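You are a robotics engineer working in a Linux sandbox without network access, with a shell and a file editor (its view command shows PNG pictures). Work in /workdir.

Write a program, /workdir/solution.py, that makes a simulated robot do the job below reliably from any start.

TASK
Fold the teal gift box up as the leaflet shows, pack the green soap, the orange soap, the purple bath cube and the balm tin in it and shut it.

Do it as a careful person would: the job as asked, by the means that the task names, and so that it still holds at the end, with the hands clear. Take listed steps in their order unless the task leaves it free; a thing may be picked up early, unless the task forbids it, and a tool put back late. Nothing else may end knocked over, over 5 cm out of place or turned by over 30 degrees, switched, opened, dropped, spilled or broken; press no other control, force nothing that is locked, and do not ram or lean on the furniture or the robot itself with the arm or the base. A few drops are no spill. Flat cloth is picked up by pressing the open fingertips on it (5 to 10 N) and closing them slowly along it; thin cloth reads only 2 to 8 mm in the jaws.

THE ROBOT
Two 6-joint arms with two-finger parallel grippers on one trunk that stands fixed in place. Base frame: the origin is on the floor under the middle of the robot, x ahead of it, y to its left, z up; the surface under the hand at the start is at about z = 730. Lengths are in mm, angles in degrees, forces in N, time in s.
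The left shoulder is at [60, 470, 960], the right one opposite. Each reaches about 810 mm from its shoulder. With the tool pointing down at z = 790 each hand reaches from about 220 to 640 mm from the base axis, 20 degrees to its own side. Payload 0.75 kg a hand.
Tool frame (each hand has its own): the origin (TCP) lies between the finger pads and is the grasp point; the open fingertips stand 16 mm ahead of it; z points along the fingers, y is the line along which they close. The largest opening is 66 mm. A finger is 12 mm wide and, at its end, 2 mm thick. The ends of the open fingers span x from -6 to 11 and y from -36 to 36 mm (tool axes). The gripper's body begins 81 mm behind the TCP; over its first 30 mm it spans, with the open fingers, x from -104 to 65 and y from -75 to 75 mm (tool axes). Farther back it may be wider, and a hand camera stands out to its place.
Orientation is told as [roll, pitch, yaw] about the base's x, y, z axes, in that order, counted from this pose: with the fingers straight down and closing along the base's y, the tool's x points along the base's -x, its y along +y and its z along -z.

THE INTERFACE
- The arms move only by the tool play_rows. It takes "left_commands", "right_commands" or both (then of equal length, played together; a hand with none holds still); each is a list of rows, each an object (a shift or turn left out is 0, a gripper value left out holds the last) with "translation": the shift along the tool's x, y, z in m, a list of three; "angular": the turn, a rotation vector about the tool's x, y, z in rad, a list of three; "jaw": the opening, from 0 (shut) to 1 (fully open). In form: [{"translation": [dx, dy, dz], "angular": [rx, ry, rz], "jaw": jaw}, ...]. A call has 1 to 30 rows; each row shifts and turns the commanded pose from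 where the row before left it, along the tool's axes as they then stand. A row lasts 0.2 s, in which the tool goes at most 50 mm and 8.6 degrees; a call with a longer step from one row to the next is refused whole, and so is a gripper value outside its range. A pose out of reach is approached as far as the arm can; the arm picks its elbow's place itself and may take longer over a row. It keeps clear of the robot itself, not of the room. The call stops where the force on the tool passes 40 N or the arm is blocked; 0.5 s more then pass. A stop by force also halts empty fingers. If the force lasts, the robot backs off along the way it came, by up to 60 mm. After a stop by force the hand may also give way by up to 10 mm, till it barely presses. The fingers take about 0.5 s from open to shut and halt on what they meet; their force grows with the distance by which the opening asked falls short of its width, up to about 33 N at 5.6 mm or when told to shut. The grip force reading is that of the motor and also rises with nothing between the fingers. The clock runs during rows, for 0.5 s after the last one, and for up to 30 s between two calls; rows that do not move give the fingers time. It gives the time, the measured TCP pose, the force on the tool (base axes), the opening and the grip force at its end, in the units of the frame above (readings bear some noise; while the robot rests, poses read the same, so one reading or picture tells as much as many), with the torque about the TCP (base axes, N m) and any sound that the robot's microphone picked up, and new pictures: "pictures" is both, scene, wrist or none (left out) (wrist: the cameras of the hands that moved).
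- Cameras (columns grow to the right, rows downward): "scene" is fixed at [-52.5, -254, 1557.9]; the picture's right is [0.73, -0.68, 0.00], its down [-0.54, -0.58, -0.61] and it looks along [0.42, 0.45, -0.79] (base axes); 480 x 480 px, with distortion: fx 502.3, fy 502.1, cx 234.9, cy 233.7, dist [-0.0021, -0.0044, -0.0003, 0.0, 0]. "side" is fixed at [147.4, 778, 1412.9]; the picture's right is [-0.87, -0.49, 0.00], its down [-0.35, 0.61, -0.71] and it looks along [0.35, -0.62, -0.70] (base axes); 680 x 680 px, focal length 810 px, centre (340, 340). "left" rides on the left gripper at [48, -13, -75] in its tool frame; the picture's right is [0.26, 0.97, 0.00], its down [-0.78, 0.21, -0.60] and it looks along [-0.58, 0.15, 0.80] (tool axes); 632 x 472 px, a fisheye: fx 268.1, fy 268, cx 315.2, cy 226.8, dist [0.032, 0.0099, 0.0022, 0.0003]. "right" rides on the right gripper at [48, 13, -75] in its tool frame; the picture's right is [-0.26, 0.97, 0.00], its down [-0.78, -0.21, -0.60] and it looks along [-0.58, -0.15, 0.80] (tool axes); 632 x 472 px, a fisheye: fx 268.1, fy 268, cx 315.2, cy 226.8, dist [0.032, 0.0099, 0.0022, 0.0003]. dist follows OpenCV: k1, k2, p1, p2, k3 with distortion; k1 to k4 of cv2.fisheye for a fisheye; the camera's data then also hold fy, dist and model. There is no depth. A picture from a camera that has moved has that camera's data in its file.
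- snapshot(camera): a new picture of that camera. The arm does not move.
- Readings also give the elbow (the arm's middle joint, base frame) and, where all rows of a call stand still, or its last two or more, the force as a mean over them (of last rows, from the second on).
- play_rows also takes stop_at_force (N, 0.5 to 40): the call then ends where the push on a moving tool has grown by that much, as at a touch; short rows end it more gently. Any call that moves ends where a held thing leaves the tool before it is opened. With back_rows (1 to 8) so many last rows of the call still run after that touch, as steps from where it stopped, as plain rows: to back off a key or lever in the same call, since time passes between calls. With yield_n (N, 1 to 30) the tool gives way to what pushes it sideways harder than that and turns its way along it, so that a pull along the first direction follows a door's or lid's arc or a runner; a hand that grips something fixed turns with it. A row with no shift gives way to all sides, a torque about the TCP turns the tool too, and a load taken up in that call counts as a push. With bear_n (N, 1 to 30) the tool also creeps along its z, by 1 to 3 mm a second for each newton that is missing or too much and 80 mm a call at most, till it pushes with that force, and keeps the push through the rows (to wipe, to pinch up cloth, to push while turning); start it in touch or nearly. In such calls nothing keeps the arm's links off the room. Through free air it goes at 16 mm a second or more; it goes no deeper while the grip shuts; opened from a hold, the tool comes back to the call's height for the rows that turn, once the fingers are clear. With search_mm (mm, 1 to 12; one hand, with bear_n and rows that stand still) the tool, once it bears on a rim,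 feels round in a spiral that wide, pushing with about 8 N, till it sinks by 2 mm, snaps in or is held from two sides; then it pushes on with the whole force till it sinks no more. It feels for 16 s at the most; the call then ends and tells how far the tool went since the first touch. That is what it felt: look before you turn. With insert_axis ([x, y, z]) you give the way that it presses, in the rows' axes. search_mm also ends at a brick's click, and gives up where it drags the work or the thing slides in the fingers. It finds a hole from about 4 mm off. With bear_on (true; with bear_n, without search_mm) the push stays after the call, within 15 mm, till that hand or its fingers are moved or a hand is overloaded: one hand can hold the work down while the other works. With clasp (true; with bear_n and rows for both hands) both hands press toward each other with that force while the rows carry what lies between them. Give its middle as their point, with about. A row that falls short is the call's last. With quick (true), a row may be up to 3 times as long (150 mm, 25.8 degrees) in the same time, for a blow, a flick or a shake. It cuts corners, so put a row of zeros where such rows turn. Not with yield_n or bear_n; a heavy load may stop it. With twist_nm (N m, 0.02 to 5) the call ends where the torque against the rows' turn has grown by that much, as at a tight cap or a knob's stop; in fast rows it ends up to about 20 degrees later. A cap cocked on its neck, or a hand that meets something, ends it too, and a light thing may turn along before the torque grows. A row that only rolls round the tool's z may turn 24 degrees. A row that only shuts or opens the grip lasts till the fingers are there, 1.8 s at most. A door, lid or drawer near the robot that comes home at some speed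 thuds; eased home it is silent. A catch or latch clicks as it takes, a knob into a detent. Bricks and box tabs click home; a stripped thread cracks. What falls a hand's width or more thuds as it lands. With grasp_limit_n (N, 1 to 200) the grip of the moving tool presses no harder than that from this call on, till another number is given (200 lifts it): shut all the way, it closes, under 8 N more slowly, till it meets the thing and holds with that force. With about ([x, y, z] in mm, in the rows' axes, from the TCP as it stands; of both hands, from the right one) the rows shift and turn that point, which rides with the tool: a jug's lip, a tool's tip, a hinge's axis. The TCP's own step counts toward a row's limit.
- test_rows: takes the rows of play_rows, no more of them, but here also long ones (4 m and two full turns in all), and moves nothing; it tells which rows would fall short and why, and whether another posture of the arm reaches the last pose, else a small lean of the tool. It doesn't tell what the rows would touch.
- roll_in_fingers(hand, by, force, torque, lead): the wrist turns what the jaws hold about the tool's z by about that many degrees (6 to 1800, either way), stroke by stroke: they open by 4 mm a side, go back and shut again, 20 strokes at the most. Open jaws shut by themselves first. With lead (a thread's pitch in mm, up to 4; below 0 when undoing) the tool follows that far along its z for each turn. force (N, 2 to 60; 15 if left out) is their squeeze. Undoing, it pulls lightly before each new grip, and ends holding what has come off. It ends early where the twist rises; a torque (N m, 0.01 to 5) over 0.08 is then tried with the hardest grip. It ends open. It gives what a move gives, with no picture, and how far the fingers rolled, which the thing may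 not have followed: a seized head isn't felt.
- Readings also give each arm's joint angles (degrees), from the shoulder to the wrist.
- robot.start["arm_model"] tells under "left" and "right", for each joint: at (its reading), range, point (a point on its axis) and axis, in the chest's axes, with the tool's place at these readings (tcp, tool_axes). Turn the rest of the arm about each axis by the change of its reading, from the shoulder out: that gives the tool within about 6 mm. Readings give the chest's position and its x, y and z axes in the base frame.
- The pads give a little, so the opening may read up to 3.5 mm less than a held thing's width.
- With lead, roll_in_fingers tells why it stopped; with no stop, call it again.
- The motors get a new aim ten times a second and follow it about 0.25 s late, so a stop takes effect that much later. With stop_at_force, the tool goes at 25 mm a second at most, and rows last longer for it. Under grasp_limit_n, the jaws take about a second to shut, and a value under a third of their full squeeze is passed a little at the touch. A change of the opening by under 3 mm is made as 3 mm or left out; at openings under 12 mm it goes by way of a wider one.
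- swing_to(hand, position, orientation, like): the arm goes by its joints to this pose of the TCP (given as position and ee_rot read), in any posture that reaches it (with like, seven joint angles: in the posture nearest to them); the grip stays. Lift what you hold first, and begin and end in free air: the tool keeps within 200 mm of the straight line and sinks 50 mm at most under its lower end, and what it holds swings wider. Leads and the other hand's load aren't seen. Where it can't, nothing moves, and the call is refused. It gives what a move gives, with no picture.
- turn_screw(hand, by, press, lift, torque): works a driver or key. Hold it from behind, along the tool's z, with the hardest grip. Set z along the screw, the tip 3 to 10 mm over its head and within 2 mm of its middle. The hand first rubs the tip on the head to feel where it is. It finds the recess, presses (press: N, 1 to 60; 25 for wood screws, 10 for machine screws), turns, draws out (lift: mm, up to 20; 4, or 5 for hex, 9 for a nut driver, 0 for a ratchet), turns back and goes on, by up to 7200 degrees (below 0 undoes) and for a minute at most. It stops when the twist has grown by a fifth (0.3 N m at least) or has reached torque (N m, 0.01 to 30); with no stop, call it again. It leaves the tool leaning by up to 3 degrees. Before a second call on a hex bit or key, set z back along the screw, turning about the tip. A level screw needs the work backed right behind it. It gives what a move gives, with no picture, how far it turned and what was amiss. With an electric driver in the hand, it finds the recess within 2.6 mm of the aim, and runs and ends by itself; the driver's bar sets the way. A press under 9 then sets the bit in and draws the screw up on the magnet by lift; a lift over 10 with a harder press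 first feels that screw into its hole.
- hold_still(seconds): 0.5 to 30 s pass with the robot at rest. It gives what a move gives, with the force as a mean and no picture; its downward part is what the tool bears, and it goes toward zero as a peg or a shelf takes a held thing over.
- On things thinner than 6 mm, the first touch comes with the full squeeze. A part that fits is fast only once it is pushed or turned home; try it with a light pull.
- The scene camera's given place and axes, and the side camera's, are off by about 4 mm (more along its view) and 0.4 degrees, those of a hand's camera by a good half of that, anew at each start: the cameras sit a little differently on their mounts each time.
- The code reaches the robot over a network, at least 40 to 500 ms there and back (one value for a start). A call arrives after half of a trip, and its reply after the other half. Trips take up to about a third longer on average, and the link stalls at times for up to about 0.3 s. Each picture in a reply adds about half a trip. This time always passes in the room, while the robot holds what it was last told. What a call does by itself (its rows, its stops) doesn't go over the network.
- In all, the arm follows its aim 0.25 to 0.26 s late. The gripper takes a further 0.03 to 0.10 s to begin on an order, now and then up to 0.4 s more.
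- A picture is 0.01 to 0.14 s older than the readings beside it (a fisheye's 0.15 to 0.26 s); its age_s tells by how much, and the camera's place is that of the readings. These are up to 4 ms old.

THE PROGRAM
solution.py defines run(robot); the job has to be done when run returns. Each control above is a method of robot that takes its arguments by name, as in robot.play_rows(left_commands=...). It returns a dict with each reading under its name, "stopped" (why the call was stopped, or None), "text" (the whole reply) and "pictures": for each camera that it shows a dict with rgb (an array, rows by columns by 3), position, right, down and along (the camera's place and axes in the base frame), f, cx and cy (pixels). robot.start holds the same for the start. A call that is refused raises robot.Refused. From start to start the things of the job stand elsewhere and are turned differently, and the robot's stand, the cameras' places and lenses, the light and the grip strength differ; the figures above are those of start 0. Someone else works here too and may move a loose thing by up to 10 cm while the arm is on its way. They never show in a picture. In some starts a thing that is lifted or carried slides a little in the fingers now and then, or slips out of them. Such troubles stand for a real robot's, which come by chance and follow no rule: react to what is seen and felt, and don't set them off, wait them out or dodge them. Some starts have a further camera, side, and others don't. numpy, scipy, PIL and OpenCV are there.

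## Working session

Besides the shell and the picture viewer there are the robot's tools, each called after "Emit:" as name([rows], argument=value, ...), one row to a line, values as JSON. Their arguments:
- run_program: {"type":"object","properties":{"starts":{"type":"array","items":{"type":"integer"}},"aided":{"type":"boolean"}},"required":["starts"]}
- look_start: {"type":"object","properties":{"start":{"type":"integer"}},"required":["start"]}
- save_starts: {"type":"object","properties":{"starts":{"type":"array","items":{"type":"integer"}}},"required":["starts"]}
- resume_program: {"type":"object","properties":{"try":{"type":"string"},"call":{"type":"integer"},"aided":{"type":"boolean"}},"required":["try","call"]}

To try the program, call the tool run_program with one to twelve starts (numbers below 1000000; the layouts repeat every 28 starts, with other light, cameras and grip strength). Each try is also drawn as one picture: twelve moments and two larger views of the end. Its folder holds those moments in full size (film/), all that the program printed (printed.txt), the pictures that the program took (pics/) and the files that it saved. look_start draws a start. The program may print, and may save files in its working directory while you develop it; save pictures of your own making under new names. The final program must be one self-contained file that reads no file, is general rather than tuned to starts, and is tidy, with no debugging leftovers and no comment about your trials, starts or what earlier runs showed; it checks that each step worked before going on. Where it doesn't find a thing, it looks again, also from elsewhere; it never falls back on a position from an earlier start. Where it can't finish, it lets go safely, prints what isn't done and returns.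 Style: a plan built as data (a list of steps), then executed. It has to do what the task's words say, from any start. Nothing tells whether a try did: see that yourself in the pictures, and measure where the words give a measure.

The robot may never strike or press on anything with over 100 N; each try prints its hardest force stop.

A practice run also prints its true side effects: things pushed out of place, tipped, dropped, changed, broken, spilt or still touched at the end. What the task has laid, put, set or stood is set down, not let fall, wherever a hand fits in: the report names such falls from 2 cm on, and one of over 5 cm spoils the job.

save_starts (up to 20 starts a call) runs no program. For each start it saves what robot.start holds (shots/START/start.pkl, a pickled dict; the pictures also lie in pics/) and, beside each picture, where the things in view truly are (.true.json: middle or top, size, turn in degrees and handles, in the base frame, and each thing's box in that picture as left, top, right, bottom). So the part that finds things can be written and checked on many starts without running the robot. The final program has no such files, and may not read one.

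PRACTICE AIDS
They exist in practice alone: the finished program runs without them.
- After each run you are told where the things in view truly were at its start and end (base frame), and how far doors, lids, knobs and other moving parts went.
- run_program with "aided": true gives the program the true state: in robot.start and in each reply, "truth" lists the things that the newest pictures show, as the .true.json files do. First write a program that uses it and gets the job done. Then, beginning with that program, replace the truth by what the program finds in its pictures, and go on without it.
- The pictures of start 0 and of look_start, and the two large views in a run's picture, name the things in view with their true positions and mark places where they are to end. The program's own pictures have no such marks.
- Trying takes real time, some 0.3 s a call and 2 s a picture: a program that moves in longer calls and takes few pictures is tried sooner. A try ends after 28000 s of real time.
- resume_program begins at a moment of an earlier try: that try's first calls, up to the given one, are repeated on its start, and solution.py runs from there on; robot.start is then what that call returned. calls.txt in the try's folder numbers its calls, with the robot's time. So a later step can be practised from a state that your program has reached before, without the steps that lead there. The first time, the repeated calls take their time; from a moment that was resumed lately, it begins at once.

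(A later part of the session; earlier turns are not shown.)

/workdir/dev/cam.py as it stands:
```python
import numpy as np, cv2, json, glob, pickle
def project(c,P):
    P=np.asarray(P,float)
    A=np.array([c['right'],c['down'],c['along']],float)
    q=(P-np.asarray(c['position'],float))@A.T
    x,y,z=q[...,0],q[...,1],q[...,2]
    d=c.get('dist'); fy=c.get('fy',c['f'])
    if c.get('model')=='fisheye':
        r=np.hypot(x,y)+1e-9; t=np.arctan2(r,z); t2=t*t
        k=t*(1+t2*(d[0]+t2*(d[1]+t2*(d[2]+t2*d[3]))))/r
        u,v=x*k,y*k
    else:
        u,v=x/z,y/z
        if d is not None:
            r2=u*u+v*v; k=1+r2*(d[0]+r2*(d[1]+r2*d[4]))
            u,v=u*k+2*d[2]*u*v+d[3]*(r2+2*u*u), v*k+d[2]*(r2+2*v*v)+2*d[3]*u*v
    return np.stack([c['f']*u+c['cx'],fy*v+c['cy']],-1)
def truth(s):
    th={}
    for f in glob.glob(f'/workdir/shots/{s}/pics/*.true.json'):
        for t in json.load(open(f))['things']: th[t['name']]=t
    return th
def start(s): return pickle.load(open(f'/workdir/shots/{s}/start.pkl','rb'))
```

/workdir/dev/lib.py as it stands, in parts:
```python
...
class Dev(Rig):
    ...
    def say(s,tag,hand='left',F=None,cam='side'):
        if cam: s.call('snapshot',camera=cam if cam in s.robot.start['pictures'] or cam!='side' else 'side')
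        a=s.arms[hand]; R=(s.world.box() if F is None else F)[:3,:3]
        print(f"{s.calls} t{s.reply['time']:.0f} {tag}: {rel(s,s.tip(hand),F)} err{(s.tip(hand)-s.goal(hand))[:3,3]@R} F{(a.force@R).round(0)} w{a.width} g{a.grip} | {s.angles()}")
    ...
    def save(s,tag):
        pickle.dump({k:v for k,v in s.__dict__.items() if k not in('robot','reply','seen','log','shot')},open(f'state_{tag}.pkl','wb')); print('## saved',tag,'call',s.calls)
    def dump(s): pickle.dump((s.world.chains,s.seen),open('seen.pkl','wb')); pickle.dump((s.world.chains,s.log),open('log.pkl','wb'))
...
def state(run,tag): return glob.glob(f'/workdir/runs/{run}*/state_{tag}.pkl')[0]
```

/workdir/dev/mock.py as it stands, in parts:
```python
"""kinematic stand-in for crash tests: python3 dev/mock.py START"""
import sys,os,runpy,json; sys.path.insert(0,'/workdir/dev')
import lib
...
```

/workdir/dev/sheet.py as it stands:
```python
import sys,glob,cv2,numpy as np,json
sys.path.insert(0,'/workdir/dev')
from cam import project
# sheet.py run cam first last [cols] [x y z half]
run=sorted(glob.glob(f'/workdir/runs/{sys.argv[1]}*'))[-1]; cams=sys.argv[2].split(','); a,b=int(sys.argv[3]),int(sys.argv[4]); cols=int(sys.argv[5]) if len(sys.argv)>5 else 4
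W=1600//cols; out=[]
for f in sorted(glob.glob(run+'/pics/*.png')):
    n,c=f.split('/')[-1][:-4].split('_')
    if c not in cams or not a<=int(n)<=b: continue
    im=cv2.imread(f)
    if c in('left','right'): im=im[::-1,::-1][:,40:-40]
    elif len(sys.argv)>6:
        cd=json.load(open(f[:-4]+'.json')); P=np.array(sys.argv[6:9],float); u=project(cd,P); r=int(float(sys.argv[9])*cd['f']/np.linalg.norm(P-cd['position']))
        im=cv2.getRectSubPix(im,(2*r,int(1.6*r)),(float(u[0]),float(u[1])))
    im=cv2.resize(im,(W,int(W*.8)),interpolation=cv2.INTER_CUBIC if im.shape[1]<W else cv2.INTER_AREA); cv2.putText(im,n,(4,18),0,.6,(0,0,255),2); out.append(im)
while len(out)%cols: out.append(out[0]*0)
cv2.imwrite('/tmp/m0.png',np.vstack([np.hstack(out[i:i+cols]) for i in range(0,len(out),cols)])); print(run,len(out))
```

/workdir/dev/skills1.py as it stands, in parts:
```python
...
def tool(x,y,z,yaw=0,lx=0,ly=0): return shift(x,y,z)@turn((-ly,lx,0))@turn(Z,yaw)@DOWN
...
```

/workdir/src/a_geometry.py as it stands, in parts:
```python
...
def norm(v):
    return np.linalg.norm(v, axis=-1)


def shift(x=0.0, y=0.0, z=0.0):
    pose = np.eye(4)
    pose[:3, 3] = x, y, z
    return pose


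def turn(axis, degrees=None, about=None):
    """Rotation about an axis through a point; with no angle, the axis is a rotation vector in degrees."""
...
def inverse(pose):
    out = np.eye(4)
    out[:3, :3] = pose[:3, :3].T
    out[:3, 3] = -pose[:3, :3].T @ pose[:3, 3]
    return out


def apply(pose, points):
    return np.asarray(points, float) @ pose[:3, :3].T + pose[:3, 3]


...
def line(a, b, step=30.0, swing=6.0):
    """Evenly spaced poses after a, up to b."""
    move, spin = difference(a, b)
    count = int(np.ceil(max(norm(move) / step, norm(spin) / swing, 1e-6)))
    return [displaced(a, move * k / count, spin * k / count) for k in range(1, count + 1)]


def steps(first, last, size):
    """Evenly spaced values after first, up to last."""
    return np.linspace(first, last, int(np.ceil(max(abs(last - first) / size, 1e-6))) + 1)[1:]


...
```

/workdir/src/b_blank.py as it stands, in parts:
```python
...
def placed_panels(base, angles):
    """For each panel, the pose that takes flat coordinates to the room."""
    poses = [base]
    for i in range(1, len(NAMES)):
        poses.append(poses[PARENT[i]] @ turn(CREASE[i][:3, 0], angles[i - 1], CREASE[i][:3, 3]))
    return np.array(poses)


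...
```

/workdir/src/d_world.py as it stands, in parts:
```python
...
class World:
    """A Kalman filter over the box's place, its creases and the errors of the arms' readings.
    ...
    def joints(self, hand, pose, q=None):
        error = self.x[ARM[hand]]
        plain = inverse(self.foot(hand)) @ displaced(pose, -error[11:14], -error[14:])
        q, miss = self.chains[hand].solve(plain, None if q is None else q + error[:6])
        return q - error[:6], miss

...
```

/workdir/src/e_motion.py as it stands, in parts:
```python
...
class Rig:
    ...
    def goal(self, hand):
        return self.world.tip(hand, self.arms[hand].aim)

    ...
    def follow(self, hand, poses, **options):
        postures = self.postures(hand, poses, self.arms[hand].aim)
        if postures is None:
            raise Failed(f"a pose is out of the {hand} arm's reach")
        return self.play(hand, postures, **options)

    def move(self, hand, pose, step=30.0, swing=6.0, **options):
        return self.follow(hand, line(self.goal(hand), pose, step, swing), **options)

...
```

View /tmp/m0.png

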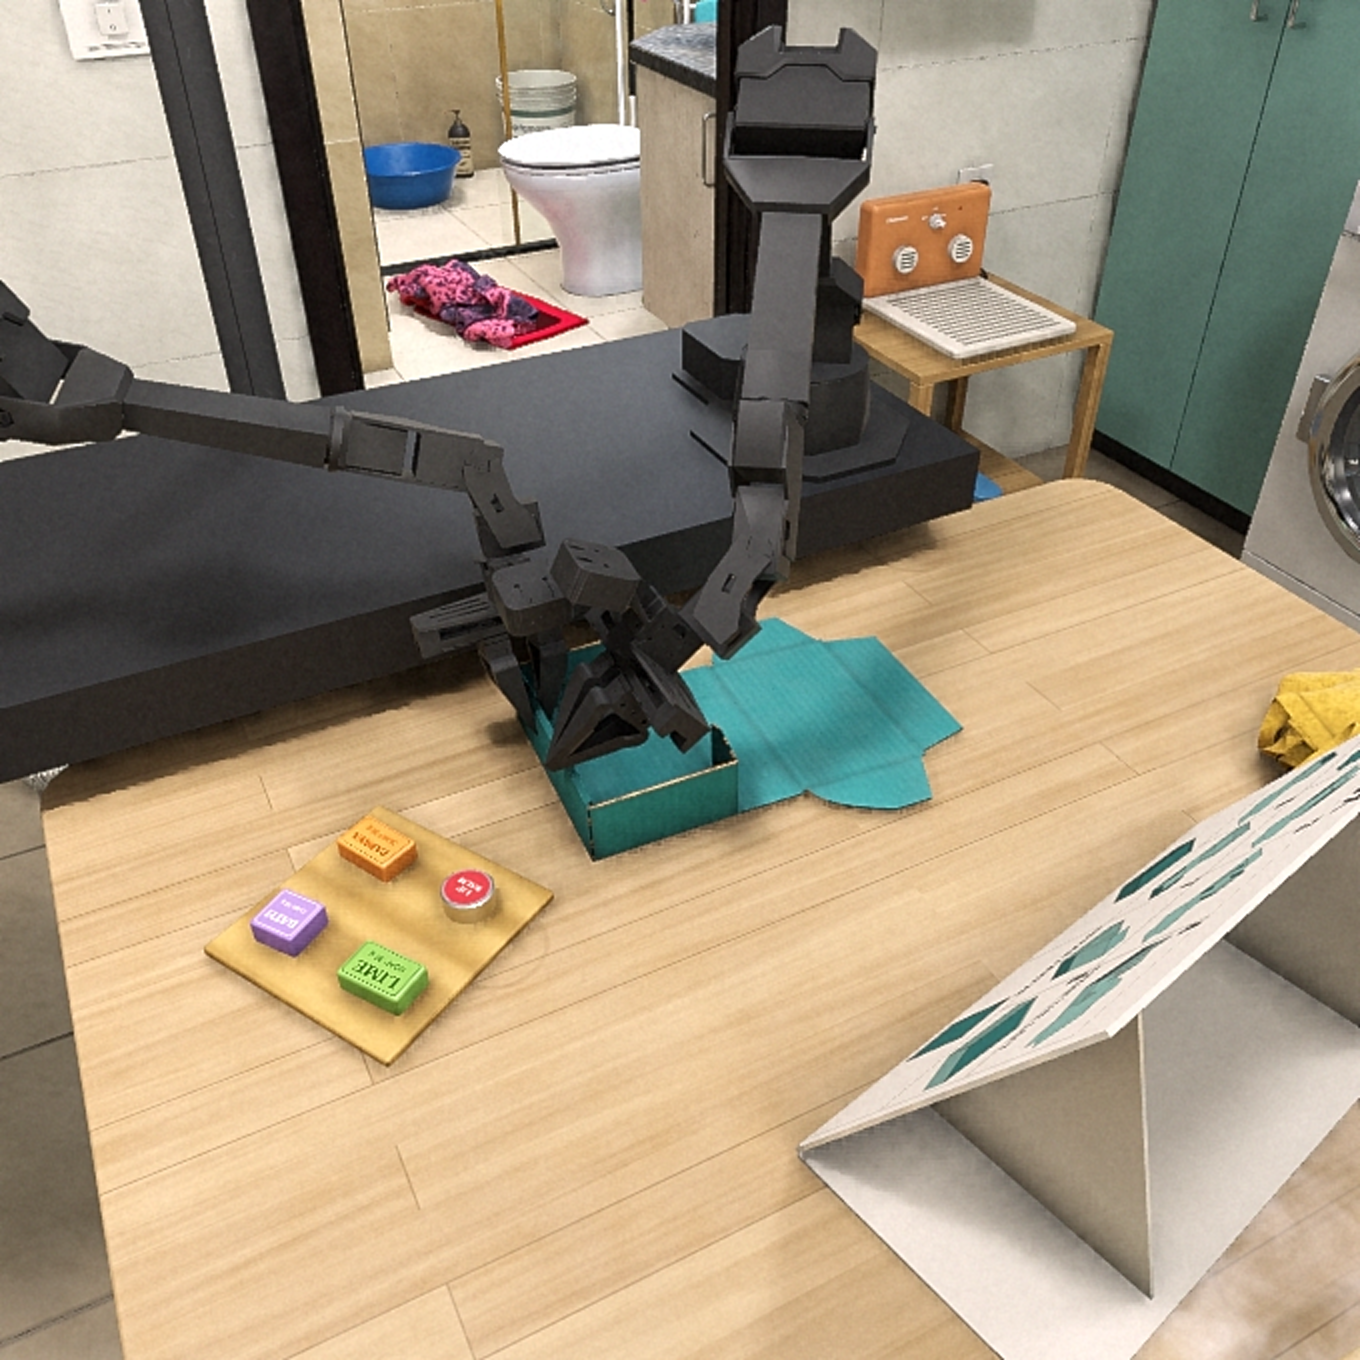

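```bash
cd /workdir; head -5 runs/030_start19/calls.txt; tail -8 runs/030_start19/calls.txt; cat runs/030_start19/pics/493_side.json | head -c 600; for r in runs/02[3-9]* runs/030*; do echo $r $(ls $r/pics/*side.png | wc -l) $(ls $r/*.pkl | xargs -n1 basename); done
```

```text
1 1.7 s play_rows
2 5.6 s play_rows
3 6.0 s snapshot
4 10.0 s play_rows
5 10.4 s snapshot
451 714.1 s snapshot
452 715.4 s play_rows
453 715.5 s snapshot
454 716.9 s play_rows
455 718.2 s play_rows
456 718.3 s snapshot
457 719.7 s play_rows
458 719.8 s snapshot
{"position": [1022.5, -155.3, 1385.2], "right": [0.4524, 0.8918, 0.0], "down": [0.5371, -0.2725, -0.7983], "along": [-0.7119, 0.3611, -0.6023], "f": 623.7, "cx": 340.0, "cy": 340.0, "age_s": 0.047}runs/023_start19 12 log.pkl seen.pkl state_f.pkl state_g.pkl state_h.pkl
runs/024_start19 11 log.pkl seen.pkl
runs/025_start19 31 log.pkl seen.pkl state_c.pkl state_d.pkl state_e.pkl state_f.pkl state_g.pkl state_h.pkl
runs/026_start19 15 log.pkl seen.pkl state_f.pkl state_g.pkl state_h.pkl
runs/027_start19 12 log.pkl seen.pkl state_g.pkl state_h.pkl
runs/028_start19 11 log.pkl seen.pkl state_i.pkl
runs/029_start19 12 log.pkl seen.pkl
runs/030_start19 13 log.pkl seen.pkl
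```

```bash
cd /workdir; cat > /tmp/carve.py <<'E'
import sys; sys.path.insert(0,'/workdir/dev')
from lib import *
from cam import project
import json
xs=np.arange(-140,101,3.); ys=np.arange(-99,100,3.); hs=np.arange(0,240,3.)
G=np.stack(np.meshgrid(xs,ys,-hs,indexing='ij'),-1).reshape(-1,3)
dark=np.zeros(len(G)); cnt=np.zeros(len(G)); used=0
for r in sorted(glob.glob('/workdir/runs/0[12]*_start19')):
    try: chains,log=pickle.load(open(r+'/log.pkl','rb')); _,seen=pickle.load(open(r+'/seen.pkl','rb'))
    except Exception as e: continue
    if not seen or 'post' not in seen[-1] or len(seen[-1]['post'])!=51: continue
    out=[int(l.split()[0]) for l in open(r+'/printed.txt') if l[0].isdigit() and len(l.split())>2 and l.split()[1].startswith('t')]
    pics=sorted(glob.glob(r+'/pics/*side.json'))
    calls=[l.split() for l in open(r+'/calls.txt')]
    first=log[0]['call'] if log else 0
    sc={s['call'] for s in seen}
    snaps=[int(c[0]) for c in calls if c[-1]=='snapshot' and int(c[0])>=first-1 and int(c[0]) not in sc]
    pics=[p for p in pics if not p.endswith('000_side.json')]
    if len(snaps)!=len(pics): print(r,'mismatch',len(snaps),len(pics)); continue
    w=World(chains); w.x=seen[-1]['post']
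    for c,p in zip(snaps,pics):
        cd=json.load(open(p)); im=cv2.imread(p[:-5]+'.png').astype(int); d=((im.max(2)<105)&(im.max(2)-im.min(2)<22))
        for h in HANDS:
            q=[l for l in log if l['hand']==h and l['call']<c]
            if not q: continue
            T=w.tip(h,q[-1]['q']); 
            P=apply(T,G*((1,1,1) if h=='left' else (1,-1,1))); u=project(cd,P).round().astype(int); ok=((u>=0)&(u<680)).all(1)
            dark[ok]+=d[u[ok,1],u[ok,0]]; cnt[ok]+=1; used+=1
print(used)
V=(dark/np.maximum(cnt,1)).reshape(len(xs),len(ys),len(hs)); np.save('/tmp/V.npy',V)
def im(a): return cv2.resize((np.clip((a-.7)/.3,0,1)*255).astype(np.uint8),None,fx=6,fy=6,interpolation=cv2.INTER_NEAREST)
a=im(V.max(1).T[::-1]); b=im(V.max(0).T[::-1]); 
a=cv2.cvtColor(a,8); b=cv2.cvtColor(b,8)
for x in range(-120,101,20): cv2.line(a,((x+140)*2+3,0),((x+140)*2+3,480),(0,0,160),1); cv2.putText(a,str(x),((x+140)*2-10,12),0,.35,(0,255,255))
for y in range(-80,81,20): cv2.line(b,((y+99)*2+3,0),((y+99)*2+3,480),(0,0,160),1); cv2.putText(b,str(y),((y+99)*2-10,12),0,.35,(0,255,255))
for h in range(0,240,20):
    for m in(a,b): cv2.line(m,(0,477-2*h),(600,477-2*h),(0,0,160),1); cv2.putText(m,str(h),(0,477-2*h),0,.35,(0,255,255))
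sl=[]
for h in(60,81,99,120,141,165):
    m=cv2.cvtColor(cv2.resize(im(V[:,:,h//3].T),None,fx=.6,fy=.6),8); cv2.putText(m,str(h),(0,14),0,.5,(0,255,255)); 
    for x in range(-120,101,40): cv2.line(m,(int((x+141.5)*1.2),0),(int((x+141.5)*1.2),480),(0,0,160),1)
    for y in range(-80,81,40): cv2.line(m,(0,int((y+100.5)*1.2)),(480,int((y+100.5)*1.2)),(0,0,160),1)
    sl.append(m)
top=np.hstack([a,b]); rows=[np.hstack(sl[:3]),np.hstack(sl[3:])]
W=top.shape[1]; rows=[np.pad(r,((0,0),(0,W-r.shape[1]),(0,0))) for r in rows]
cv2.imwrite('/tmp/m0.png',cv2.resize(np.vstack([top]+rows),None,fx=1.4,fy=1.4))
E
python3 /tmp/carve.py
```

```text
/workdir/runs/014_start19 mismatch 1 0
/workdir/runs/017_start19 mismatch 18 17
/workdir/runs/018_start19 mismatch 27 26
/workdir/runs/021_start19 mismatch 13 12
/workdir/runs/022_start19 mismatch 10 9
301
```

View /tmp/m0.png

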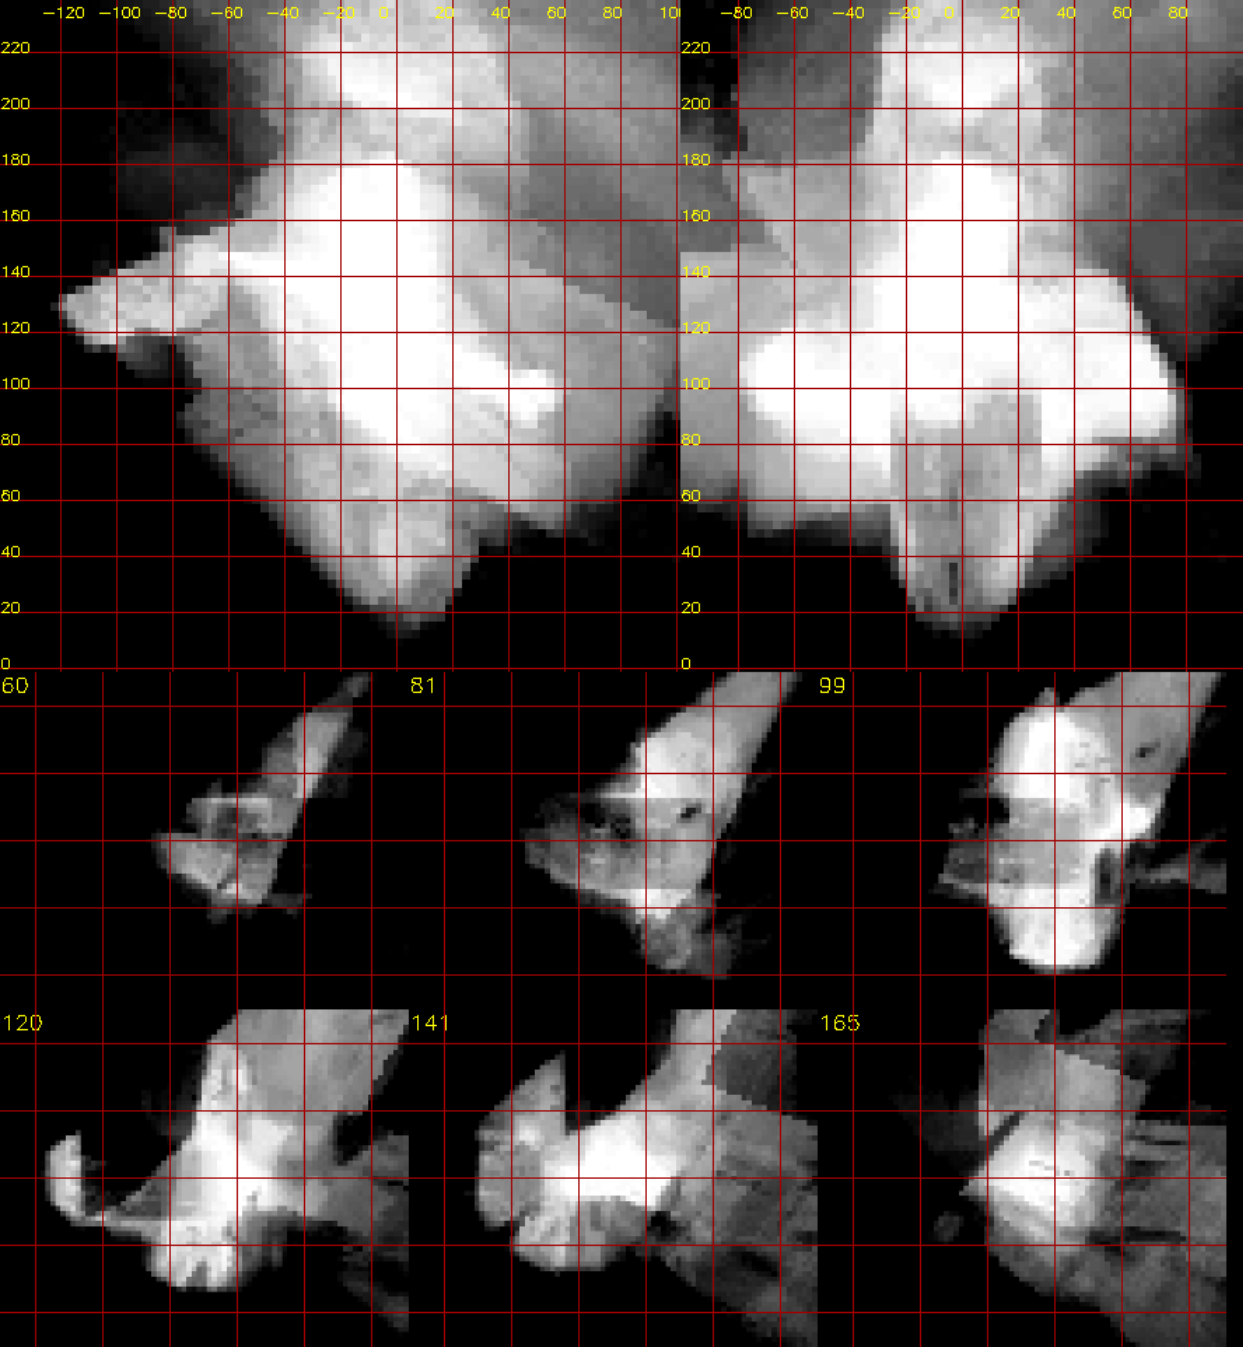

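```bash
cd /workdir; cat > dev/hull.py <<'E'
from skills2 import *
def parts(hand,w):
    sy=-1 if hand=='left' else 1
    B=dict(rail=((-36,28),(-77,77),(92,128)),block=((-124,-36),(-25,25),(110,160)),stalk=((20,63),(sy*13-16,sy*13+16),(82,112)),body=((-33,33),(-33,33),(128,240)))
    for s in(1,-1):
        for h0,h1 in((0,6),(6,14),(14,24),(24,36),(36,50),(50,66),(66,92)):
            h=min((h0+h1)/2,66); B[f'f{s}_{h0}']=((-4.8-.35*h,4.8+.21*h),tuple(sorted((s*w/2,s*(w/2+2.7+.4*h)))),(h0,h1))
    return B
def cloud(hand,w,fingers=True):
    P=[];N=[]
    for n,b in parts(hand,w).items():
        if n[0]=='f' and not fingers: continue
        g=np.stack(np.meshgrid(*[np.linspace(a,c,int((c-a)/6)+2) for a,c in b],indexing='ij'),-1); m=np.ones(g.shape[:3],bool); m[1:-1,1:-1,1:-1]=0
        P.append(g[m]*(1,1,-1)); N+=[n]*m.sum()
    return np.vstack(P),np.array(N)
def hands(TL,wl,TR,wr):
    P,N=cloud('left',wl); P=apply(inverse(TR)@TL,P)*(1,1,-1); best=(1e9,)
    for n,b in parts('right',wr).items():
        b=np.array(b,float); d=np.maximum(b[:,0]-P,P-b[:,1]); d=norm(np.maximum(d,0))+np.minimum(d.max(1),0); best=min(best,(round(d.min()),str(N[d.argmin()]),n))
    return best
def angles_of(**k): 
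    inv={v:n for n,v in SHORT.items()}; a=np.zeros(14)
    for s,v in k.items(): a[INDEX[inv[s]]-1]=v
    return a
def card(hand,T,w,angles,skip=(),hmin=14):
    P,N=cloud(hand,w); k=-P[:,2]>=hmin; P=apply(T,P[k]); N=N[k]; res=[(round(P[:,2].min()),str(N[P[:,2].argmin()]),'table')]
    for i,M in enumerate(placed_panels(np.eye(4),angles)):
        if SHORT[NAMES[i]] in skip: continue
        Q=apply(inverse(M),P); o=np.maximum((Q[:,:2]@BOUNDS[i,:,:2].T+BOUNDS[i,:,2]).max(1),0); d=np.hypot(o,Q[:,2]); res.append((round(d.min()),str(N[d.argmin()]),SHORT[NAMES[i]]))
    return sorted(res)[:3]
E
cat > /tmp/t.py <<'E'
import sys; sys.path.insert(0,'/workdir/dev')
from hull import *
A=angles_of(rs=89,ls=89,rfe=90,lfe=90,rbe=86,lbe=86,fw=90,wt=54,iw=126)
def Rp(z,w,r,l,s=-25): return shift(s,-60.4,z)@turn(X,r)@shift(0,w/2,0)@turn(Y,l)@DOWN
for yaw in(90,-90,0,180):
  for ly in(26,35,45):
    for s in(0,20,35):
        T=tool(s,-50,6,yaw,0,ly)
        print(yaw,ly,s,card('left',T,0,A,skip=('iw','wt','fw','b','rfe','lfe'))[:2],hands(T,0,Rp(31,14,21,-19),14),hands(T,0,Rp(25,30,55,0),30))
print(card('right',Rp(25,30,55,0),30,A))
E
python3 /tmp/t.py
```

```text
90 26 0 [(14, 'f1_14', 'table'), (24, 'rail', 'ls')] (-1, 'rail', 'rail') (-1, 'f1_36', 'f1_0')
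90 26 20 [(14, 'f1_14', 'table'), (19, 'rail', 'rs')] (5, 'rail', 'rail') (11, 'f1_50', 'f1_14')
90 26 35 [(14, 'f1_14', 'table'), (19, 'block', 'rbe')] (9, 'rail', 'f1_50') (23, 'f1_66', 'f1_24')
90 35 0 [(11, 'f1_14', 'table'), (16, 'rail', 'ls')] (4, 'f1_36', 'f1_6') (6, 'f1_36', 'f1_0')
90 35 20 [(7, 'rail', 'rs'), (11, 'block', 'rbe')] (15, 'f1_50', 'f1_14') (14, 'f1_50', 'f1_6')
90 35 35 [(7, 'rail', 'rs'), (9, 'block', 'rbe')] (21, 'rail', 'f1_50') (27, 'f1_50', 'f1_6')
90 45 0 [(-4, 'block', 'table'), (0, 'block', 'bw')] (10, 'f1_24', 'f1_0') (12, 'f1_36', 'f1_0')
90 45 20 [(-4, 'block', 'table'), (0, 'block', 'bw')] (22, 'f1_36', 'f1_0') (20, 'f1_50', 'f1_0')
90 45 35 [(-4, 'block', 'table'), (0, 'block', 'bw')] (33, 'f1_50', 'f1_14') (32, 'f1_50', 'f1_0')
-90 26 0 [(15, 'f1_14', 'table'), (21, 'stalk', 'lbe')] (-23, 'block', 'block') (-11, 'block', 'rail')
-90 26 20 [(15, 'f1_14', 'table'), (22, 'rail', 'rs')] (-23, 'block', 'block') (-11, 'block', 'rail')
-90 26 35 [(15, 'f1_14', 'table'), (19, 'stalk', 'rbe')] (-20, 'block', 'block') (-1, 'block', 'rail')
-90 35 0 [(8, 'stalk', 'lbe'), (12, 'f1_14', 'table')] (-9, 'block', 'block') (0, 'f-1_36', 'f1_0')
-90 35 20 [(11, 'rail', 'rs'), (11, 'stalk', 'rbe')] (-9, 'block', 'block') (8, 'block', 'rail')
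-90 35 35 [(5, 'stalk', 'rbe'), (12, 'f1_14', 'table')] (-8, 'block', 'block') (8, 'block', 'rail')
-90 45 0 [(4, 'stalk', 'lbe'), (10, 'f1_14', 'table')] (-3, 'block', 'rail') (6, 'f-1_36', 'f1_0')
-90 45 20 [(1, 'rail', 'rs'), (10, 'f1_14', 'table')] (16, 'block', 'rail') (16, 'f-1_50', 'f1_6')
-90 45 35 [(1, 'stalk', 'rbe'), (2, 'rail', 'rs')] (19, 'block', 'block') (28, 'f-1_50', 'f1_6')
0 26 0 [(9, 'rail', 'rbe'), (12, 'rail', 'lbe')] (-6, 'rail', 'f1_66') (0, 'f-1_50', 'f1_14')
0 26 20 [(2, 'rail', 'rbe'), (14, 'f1_14', 'table')] (1, 'stalk', 'f1_50') (10, 'rail', 'f1_66')
0 26 35 [(2, 'rail', 'rbe'), (14, 'f1_14', 'table')] (2, 'stalk', 'f1_50') (11, 'rail', 'f1_66')
0 35 0 [(0, 'rail', 'rbe'), (5, 'rail', 'lbe')] (-5, 'rail', 'rail') (4, 'f-1_50', 'f1_6')
0 35 20 [(0, 'rail', 'rbe'), (12, 'f1_14', 'table')] (12, 'rail', 'f1_66') (18, 'f-1_50', 'f1_14')
0 35 35 [(0, 'rail', 'rbe'), (12, 'f1_14', 'table')] (15, 'stalk', 'f1_50') (25, 'rail', 'f1_66')
0 45 0 [(0, 'rail', 'rbe'), (4, 'rail', 'lbe')] (3, 'rail', 'rail') (8, 'f-1_36', 'f1_0')
0 45 20 [(0, 'rail', 'rbe'), (9, 'f1_14', 'table')] (14, 'rail', 'rail') (23, 'f-1_50', 'f1_6')
0 45 35 [(0, 'rail', 'rbe'), (9, 'f1_14', 'table')] (28, 'rail', 'rail') (36, 'f-1_50', 'f1_14')
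180 26 0 [(9, 'rail', 'lbe'), (12, 'rail', 'rbe')] (-12, 'rail', 'f1_66') (-1, 'f1_36', 'f1_0')
180 26 20 [(4, 'rail', 'rbe'), (14, 'f-1_14', 'table')] (-2, 'block', 'rail') (8, 'f1_50', 'f1_14')
180 26 35 [(2, 'rail', 'rbe'), (13, 'stalk', 'rs')] (-2, 'block', 'rail') (10, 'rail', 'f1_66')
180 35 0 [(0, 'rail', 'lbe'), (5, 'rail', 'rbe')] (-11, 'rail', 'rail') (0, 'f1_36', 'f1_0')
180 35 20 [(0, 'rail', 'rbe'), (9, 'stalk', 'rs')] (5, 'rail', 'f1_66') (11, 'f1_50', 'f1_14')
180 35 35 [(0, 'rail', 'rbe'), (3, 'stalk', 'rs')] (16, 'block', 'rail') (25, 'f1_50', 'f1_14')
180 45 0 [(0, 'rail', 'lbe'), (4, 'rail', 'rbe')] (0, 'rail', 'rail') (6, 'f1_36', 'f1_0')
180 45 20 [(0, 'rail', 'rbe'), (9, 'f-1_14', 'table')] (6, 'rail', 'rail') (16, 'f1_50', 'f1_6')
180 45 35 [(0, 'rail', 'rbe'), (1, 'stalk', 'rs')] (20, 'rail', 'rail') (29, 'f1_50', 'f1_14')
[(1, 'f1_6', 'iw'), (1, 'f1_6', 'wt'), (6, 'f1_6', 'fw')]
```

```bash
cd /workdir; cat > solution.py <<'E'
import sys; sys.path.insert(0,'/workdir/dev')
from skills2 import *
def run(robot):
    g=Dev(robot,state('027','h')); w=g.world
    try:
        w.x[:2]+=(2,-1); B=w.box()
        def Rp(z,wd,r,l,s=-25,y=-60.4): return B@shift(s,y,z)@turn(X,r)@shift(0,wd/2,0)@turn(Y,l)@DOWN
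        g.move(L,B@tool(0,25,8,90,0,27),step=2); g.say('left up')
        g.move(L,B@tool(38,-20,6,90,0,28),step=12,hold=1); g.say('left near')
        g.move(L,B@tool(38,-50,6,90,0,28),step=4,hold=2,push=-3*B[:3,1]); g.say('left pushed')
        rs=steps(21,55,4); wd=lambda r,z:5.4*np.cos(np.radians(r))+(57.5-z)*np.sin(np.radians(r))+3
        zs=np.linspace(31,27,len(rs)); ws=[wd(r,z) for r,z in zip(rs,zs)]
        g.follow(R,[Rp(z,x,r,l) for z,x,r,l in zip(zs,ws,rs,np.linspace(-19,0,len(rs)))],jaw=ws,hold=2,push=2*B[:3,1]); g.say('rolled',R)
        for f in(6,12,18,24):
            g.move(R,Rp(20,ws[-1],55,0),step=2,push=-f*Z+2*B[:3,1],hold=4); print([k for k in g.reply if not k.startswith(('left','right'))][5:]); g.say(f'press {f}',R)
        g.move(L,B@tool(38,-50,6,90,0,28),hold=3,push=-8*B[:3,1]); g.say('left harder')
        g.move(L,B@tool(38,-20,8,90,0,28),step=5,hold=1); g.say('left off')
        g.move(R,Rp(35,ws[-1],55,0),step=3,hold=1); g.say('right up',R)
        g.move(R,shift(0,-50,50)@g.goal(R)); g.say('away',R)
    finally: g.dump()
E
python3 dev/mock.py 19 runs/027_start19/state_h.pkl | tail -2 | cut -c1-100
```

```text
422 t3 left near: [ 40.7 -23.9   8.6] [-0.5 28.3 89.5] err[ 2.6 -3.9  2.6] F[0. 0. 0.] w66.0 g0.0 | 
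424 t6 left pushed: [ 40.5 -57.8  10.2] [-0.8 28.6 89.3] err[ 2.4 -7.8  4.2] F[0. 0. 0.] w66.0 g0.0 Traceback (most recent call last):
  File "/workdir/dev/mock.py", line 39, in <module>
    runpy.run_path('/workdir/solution.py')['run'](m)
    ~~~~~~~~~~~~~~~~~~~~~~~~~~~~~~~~~~~~~~~~~~~~~^^^
  File "/workdir/solution.py", line 13, in run
    g.follow(R,[Rp(z,x,r,l) for z,x,r,l in zip(zs,ws,rs,np.linspace(-19,0,len(rs)))],jaw=ws,hold=2,push=2*B[:3,1]); g.say('rolled',R)
    ~~~~~~~~^^^^^^^^^^^^^^^^^^^^^^^^^^^^^^^^^^^^^^^^^^^^^^^^^^^^^^^^^^^^^^^^^^^^^^^^^^^^^^^^^^^^^^^^^^^^^^^^^^^^^^
  File "/workdir/src/e_motion.py", line 125, in follow
    raise Failed(f"a pose is out of the {hand} arm's reach")
lib.Failed: a pose is out of the right arm's reach
```

Emit:
resume_program(try="027_start19", call=418, aided=true)

```text
start 19: the program crashed; ended at 677 s after 6 calls; force stops 0; side effects: gift box front is still touched; gift box roll is still touched; gift box inner is still touched; picture: runs/031_start19/film.png
truly, at the start (base frame, mm): teal gift box middle [380.0, 225.0, 731.0], turned -8.0 degrees; green soap middle [463.0, -88.0, 747.0], turned -146.0 degrees; teal gift box inside top [380.0, 226.0, 732.0], turned -8.0 degrees; orange soap middle [346.0, -58.0, 747.0], turned -153.0 degrees; purple bath cube middle [388.0, -131.0, 747.0], turned -144.0 degrees; balm tin middle [421.0, -15.0, 747.0], turned -150.0 degrees; teal gift box front wall middle [368.0, 139.0, 731.0], turned to -0.0 degrees (shut 90.0, open 0.0); teal gift box wall top middle [364.0, 110.0, 731.0], turned to -0.0 degrees (shut 90.0, open 0.0); teal gift box inner wall middle [360.0, 81.0, 731.0], turned to 0.0 degrees (shut 90.0, open 0.0); teal gift box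 right front ear middle [485.0, 123.0, 731.0], turned to -0.0 degrees (shut 90.0, open 0.0); teal gift box right side middle [497.0, 209.0, 731.0], turned to -0.0 degrees (shut 90.0, open 0.0); teal gift box left front ear middle [251.0, 155.0, 731.0], turned to -0.0 degrees (shut 90.0, open 0.0); teal gift box left side middle [263.0, 241.0, 731.0], turned to -0.0 degrees (shut 90.0, open 0.0); teal gift box back wall middle [392.0, 311.0, 731.0], turned to -0.0 degrees (shut 90.0, open 0.0); bamboo soap board middle [404.0, -73.0, 734.0], turned -150.0 degrees; teal gift box right back ear middle [508.0, 294.0, 731.0], turned to 0.0 degrees (shut 90.0, open 0.0)
truly, at the end (base frame, mm): teal gift box middle [345.0, 205.0, 731.0], turned -11.0 degrees; green soap middle [463.0, -88.0, 747.0], turned -146.0 degrees; teal gift box inside top [345.0, 206.0, 732.0], turned -11.0 degrees; orange soap middle [346.0, -58.0, 747.0], turned -153.0 degrees; purple bath cube middle [388.0, -131.0, 747.0], turned -144.0 degrees; balm tin middle [421.0, -15.0, 747.0], turned -150.0 degrees; teal gift box wall top middle [334.0, 148.0, 787.0], turned to 40.1 degrees (shut 90.0, open 0.0); teal gift box inner wall middle [335.0, 154.0, 762.0], turned to 130.0 degrees (shut 90.0, open 0.0); teal gift box left front ear middle [273.0, 160.0, 758.0], turned to 89.9 degrees (shut 90.0, open 0.0); teal gift box front wall middle [334.0, 146.0, 758.0], turned to 90.4 degrees (shut 90.0, open 0.0); teal gift box right side middle [435.0, 187.0, 758.0], turned to 88.9 degrees (shut 90.0, open 0.0); teal gift box left side middle [255.0, 222.0, 758.0], turned to 88.9 degrees (shut 90.0, open 0.0); teal gift box right back ear middle [418.0, 251.0, 759.0], turned to 86.3 degrees (shut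 90.0, open 0.0); teal gift box left back ear middle [295.0, 274.0, 759.0], turned to 86.7 degrees (shut 90.0, open 0.0); teal gift box back wall middle [362.0, 290.0, 731.0], turned to -0.3 degrees (shut 90.0, open 0.0); teal gift box lid middle [378.0, 371.0, 731.0], turned to -0.0 degrees (shut 90.0, open 0.0)
truly, parts that move: teal gift box front wall turns from 90 (shut) to 0 (open) degrees: -0 at the start, -0 to 90.5 on the way, 90.4 at the end; teal gift box wall top turns from 90 (shut) to 0 (open) degrees: -0 at the start, -0 to 40.1 on the way, 40.1 at the end; teal gift box inner wall turns from 90 (shut) to 0 (open) degrees: 0 at the start, 0 to 133 on the way, 130 at the end; teal gift box right front ear turns from 90 (shut) to 0 (open) degrees: -0 at the start, -0 to -0 on the way, -0 at the end; teal gift box right side turns from 90 (shut) to 0 (open) degrees: -0 at the start, -0 to 88.9 on the way, 88.9 at the end; teal gift box left front ear turns from 90 (shut) to 0 (open) degrees: -0 at the start, -0 to 89.9 on the way, 89.9 at the end; teal gift box left side turns from 90 (shut) to 0 (open) degrees: -0 at the start, -0 to 88.9 on the way, 88.9 at the end; teal gift box back wall turns from 90 (shut) to 0 (open) degrees: -0 at the start, -0.3 to -0 on the way, -0.3 at the end
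resumed 418
420 t672 left up: [ 4.4 23.2 14.9] [-1.5 27.2 89.3] err[ 4.4 -1.8  6.9] F[ 6. -3. -7.] w0.0 g20.1 | rs=89 ls=89 (rfe=90) lfe=90 rbe=86 lbe=87 fw=90 wt=26 iw=133 (llw=1) box 340 208 731 y-6 t0
422 t674 left near: [ 40.7 -21.    9.9] [-0.6 28.2 89.5] err[ 2.5 -0.9  3.8] F[-7.  3.  3.] w0.0 g20.5 | rs=89 ls=89 (rfe=90) lfe=90 rbe=86 lbe=87 fw=90 wt=26 iw=133 (llw=1) box 340 208 731 y-6 t0
424 t677 left pushed: [ 41.8 -51.1  10.7] [-0.6 28.2 90. ] err[ 3.8 -1.1  4.7] F[-7.  9.  6.] w0.0 g19.5 | rs=89 ls=89 (rfe=90) lfe=90 rbe=86 lbe=87 fw=90 wt=40 iw=130 (llw=1) box 345 205 731 y-11 t0
Traceback (most recent call last):
  File "solution.py", line 13, in run
    g.follow(R,[Rp(z,x,r,l) for z,x,r,l in zip(zs,ws,rs,np.linspace(-19,0,len(rs)))],jaw=ws,hold=2,push=2*B[:3,1]); g.say('rolled',R)
    ~~~~~~~~^^^^^^^^^^^^^^^^^^^^^^^^^^^^^^^^^^^^^^^^^^^^^^^^^^^^^^^^^^^^^^^^^^^^^^^^^^^^^^^^^^^^^^^^^^^^^^^^^^^^^^
  File "/workdir/src/e_motion.py", line 125, in follow
    raise Failed(f"a pose is out of the {hand} arm's reach")
lib.Failed: a pose is out of the right arm's reach
```

```bash
cd /workdir; cut -c1-220 runs/031_start19/printed.txt | head -24; python3 dev/sheet.py 031 side 470 620 3 340 170 770 130
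```

```text
resumed 418
420 t672 left up: [ 4.4 23.2 14.9] [-1.5 27.2 89.3] err[ 4.4 -1.8  6.9] F[ 6. -3. -7.] w0.0 g20.1 | rs=89 ls=89 (rfe=90) lfe=90 rbe=86 lbe=87 fw=90 wt=26 iw=133 (llw=1) box 340 208 731 y-6 t0
422 t674 left near: [ 40.7 -21.    9.9] [-0.6 28.2 89.5] err[ 2.5 -0.9  3.8] F[-7.  3.  3.] w0.0 g20.5 | rs=89 ls=89 (rfe=90) lfe=90 rbe=86 lbe=87 fw=90 wt=26 iw=133 (llw=1) box 340 208 731 y-6 t0
424 t677 left pushed: [ 41.8 -51.1  10.7] [-0.6 28.2 90. ] err[ 3.8 -1.1  4.7] F[-7.  9.  6.] w0.0 g19.5 | rs=89 ls=89 (rfe=90) lfe=90 rbe=86 lbe=87 fw=90 wt=40 iw=130 (llw=1) box 345 205 731 y-11 t0
Traceback (most recent call last):
  File "solution.py", line 13, in run
    g.follow(R,[Rp(z,x,r,l) for z,x,r,l in zip(zs,ws,rs,np.linspace(-19,0,len(rs)))],jaw=ws,hold=2,push=2*B[:3,1]); g.say('rolled',R)
    ~~~~~~~~^^^^^^^^^^^^^^^^^^^^^^^^^^^^^^^^^^^^^^^^^^^^^^^^^^^^^^^^^^^^^^^^^^^^^^^^^^^^^^^^^^^^^^^^^^^^^^^^^^^^^^
  File "/workdir/src/e_motion.py", line 125, in follow
    raise Failed(f"a pose is out of the {hand} arm's reach")
lib.Failed: a pose is out of the right arm's reach
/workdir/runs/031_start19 6
```

View /tmp/m0.png

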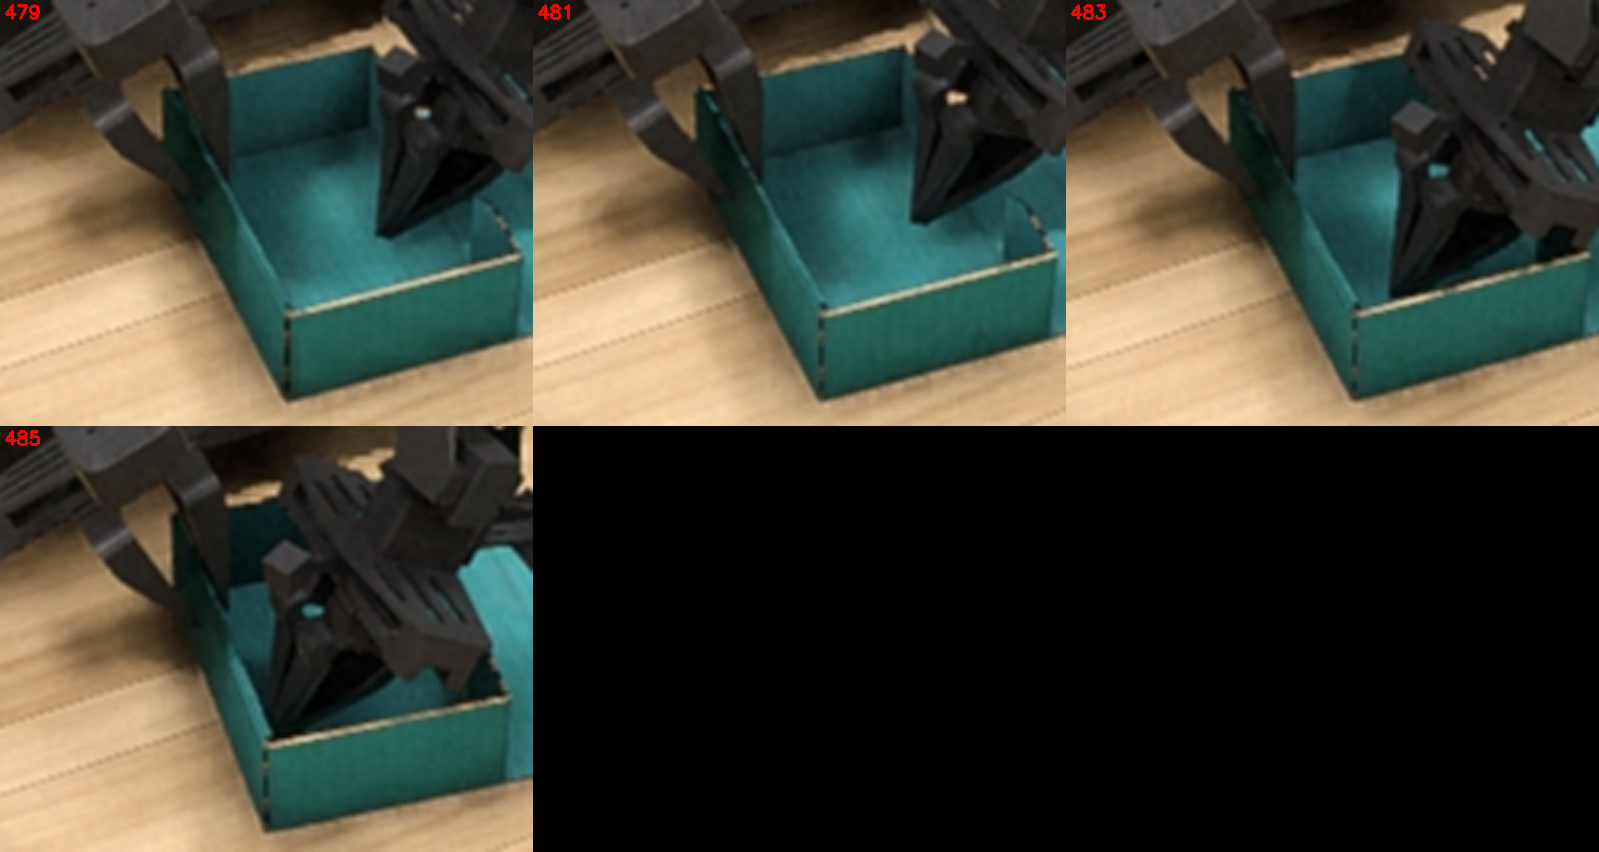

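```bash
cd /workdir; cat > /tmp/t.py <<'E'
import sys; sys.path.insert(0,'/workdir/dev')
from hull import *
d=pickle.load(open(state('027','h'),'rb')); w=d['world']; B=w.box()
for r in range(15,70,6):
    row=[]
    for l in range(-40,41,10):
        T=B@shift(-25,-60,35)@turn(X,r)@turn(Y,l)@DOWN; q,m=w.joints(R,T); row.append(f"{q[4]:4.0f}/{q[3]:4.0f}" if m<.5 and q[2]>16 else '   --    ')
    print(r,*row)
E
python3 /tmp/t.py
```

```text
15   67/ -42   63/ -31   64/ -18    --        --        --        --        --        --    
21   56/ -47   51/ -34   49/ -20   51/  -5   59/   8    --        --        --        --    
27   48/ -53   41/ -40   37/ -23   38/  -4   45/  12   56/  23    --        --        --    
33   42/ -61   32/ -49   26/ -28   27/  -2   34/  19   45/  31   59/  38    --        --    
39   37/ -71   26/ -62   17/ -39   16/   2   24/  30   37/  41   51/  46    --        --    
45   35/ -83   22/ -81   10/ -66    6/  17   18/  51   31/  56   46/  56   62/  56    --    
51   34/ -95   21/-103    9/-118   -6/ -57   15/  82   29/  73   43/  68   58/  64    --    
57   35/-107   24/-122   15/-149  -15/ -23   18/ 112   29/  91   42/  80   56/  73    --    
63   38/-117   29/-135  -27/  18  -24/ -17   25/ 129   33/ 106   43/  91   56/  81    --    
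69   42/-125   36/-144  -35/  12  -33/ -15   32/ 139   38/ 117   46/ 100   57/  88   70/  78
```

```bash
cd /workdir; cat > solution.py <<'E'
import sys; sys.path.insert(0,'/workdir/dev')
from skills2 import *
def run(robot):
    g=Dev(robot,state('027','h')); w=g.world
    try:
        w.x[:2]+=(2,-1); B=w.box()
        def Rp(z,wd,r,l,s=-25,y=-60.4): return B@shift(s,y,z)@turn(X,r)@shift(0,wd/2,0)@turn(Y,l)@DOWN
        rs=steps(21,55,2.5); wd=lambda r,z:5.4*np.cos(np.radians(r))+(57.5-z)*np.sin(np.radians(r))+3
        zs=np.linspace(31,27,len(rs)); ws=[wd(r,z) for r,z in zip(rs,zs)]
        g.follow(R,[Rp(z,x,r,np.interp(r,(21,30,38,55),(-19,-3,12,20))) for z,x,r in zip(zs,ws,rs)],jaw=ws,hold=2,push=1*B[:3,1]); g.say('rolled',R)
        for f in(6,12,18):
            g.move(R,Rp(20,ws[-1],55,20),step=2,push=-f*Z+1*B[:3,1],hold=4); print([k for k in g.reply if not k.startswith(('left','right'))][5:]); g.say(f'press {f}',R)
        g.move(L,B@tool(0,25,12,90,0,27),step=3); g.move(L,B@tool(38,0,22,90,0,28),step=12,hold=1); g.say('left near')
        for y,z in((-30,14),(-42,6),(-50,4)):
            g.move(L,B@tool(38,y,z,90,0,28),step=4,hold=2,push=-2*B[:3,1]); print([k for k in g.reply if not k.startswith(('left','right'))][5:]); g.say('left pushed')
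        g.move(L,B@tool(38,-50,4,90,0,28),hold=3,push=-7*B[:3,1]); g.say('left harder')
        g.move(L,B@tool(38,-20,8,90,0,28),step=5,hold=1); g.say('left off')
        g.move(R,Rp(35,ws[-1],55,20),step=3,hold=1); g.say('right up',R)
        g.move(R,shift(0,-50,50)@g.goal(R)); g.say('away',R)
    finally: g.dump()
E
python3 dev/mock.py 19 runs/027_start19/state_h.pkl 2>&1| tail -2 | cut -c1-100
```

```text
441 t24 right up: [-24.  -49.5  64.5] [57.7 10.4 17.2] err[ 1.   2.  16.7] F[0. 0. 0.] w31.081450107
443 t25 away: [-19.7 -99.9 114.3] [58.  10.3 17.1] err[ 0.4  1.4 16.6] F[0. 0. 0.] w31.0814501071099
```

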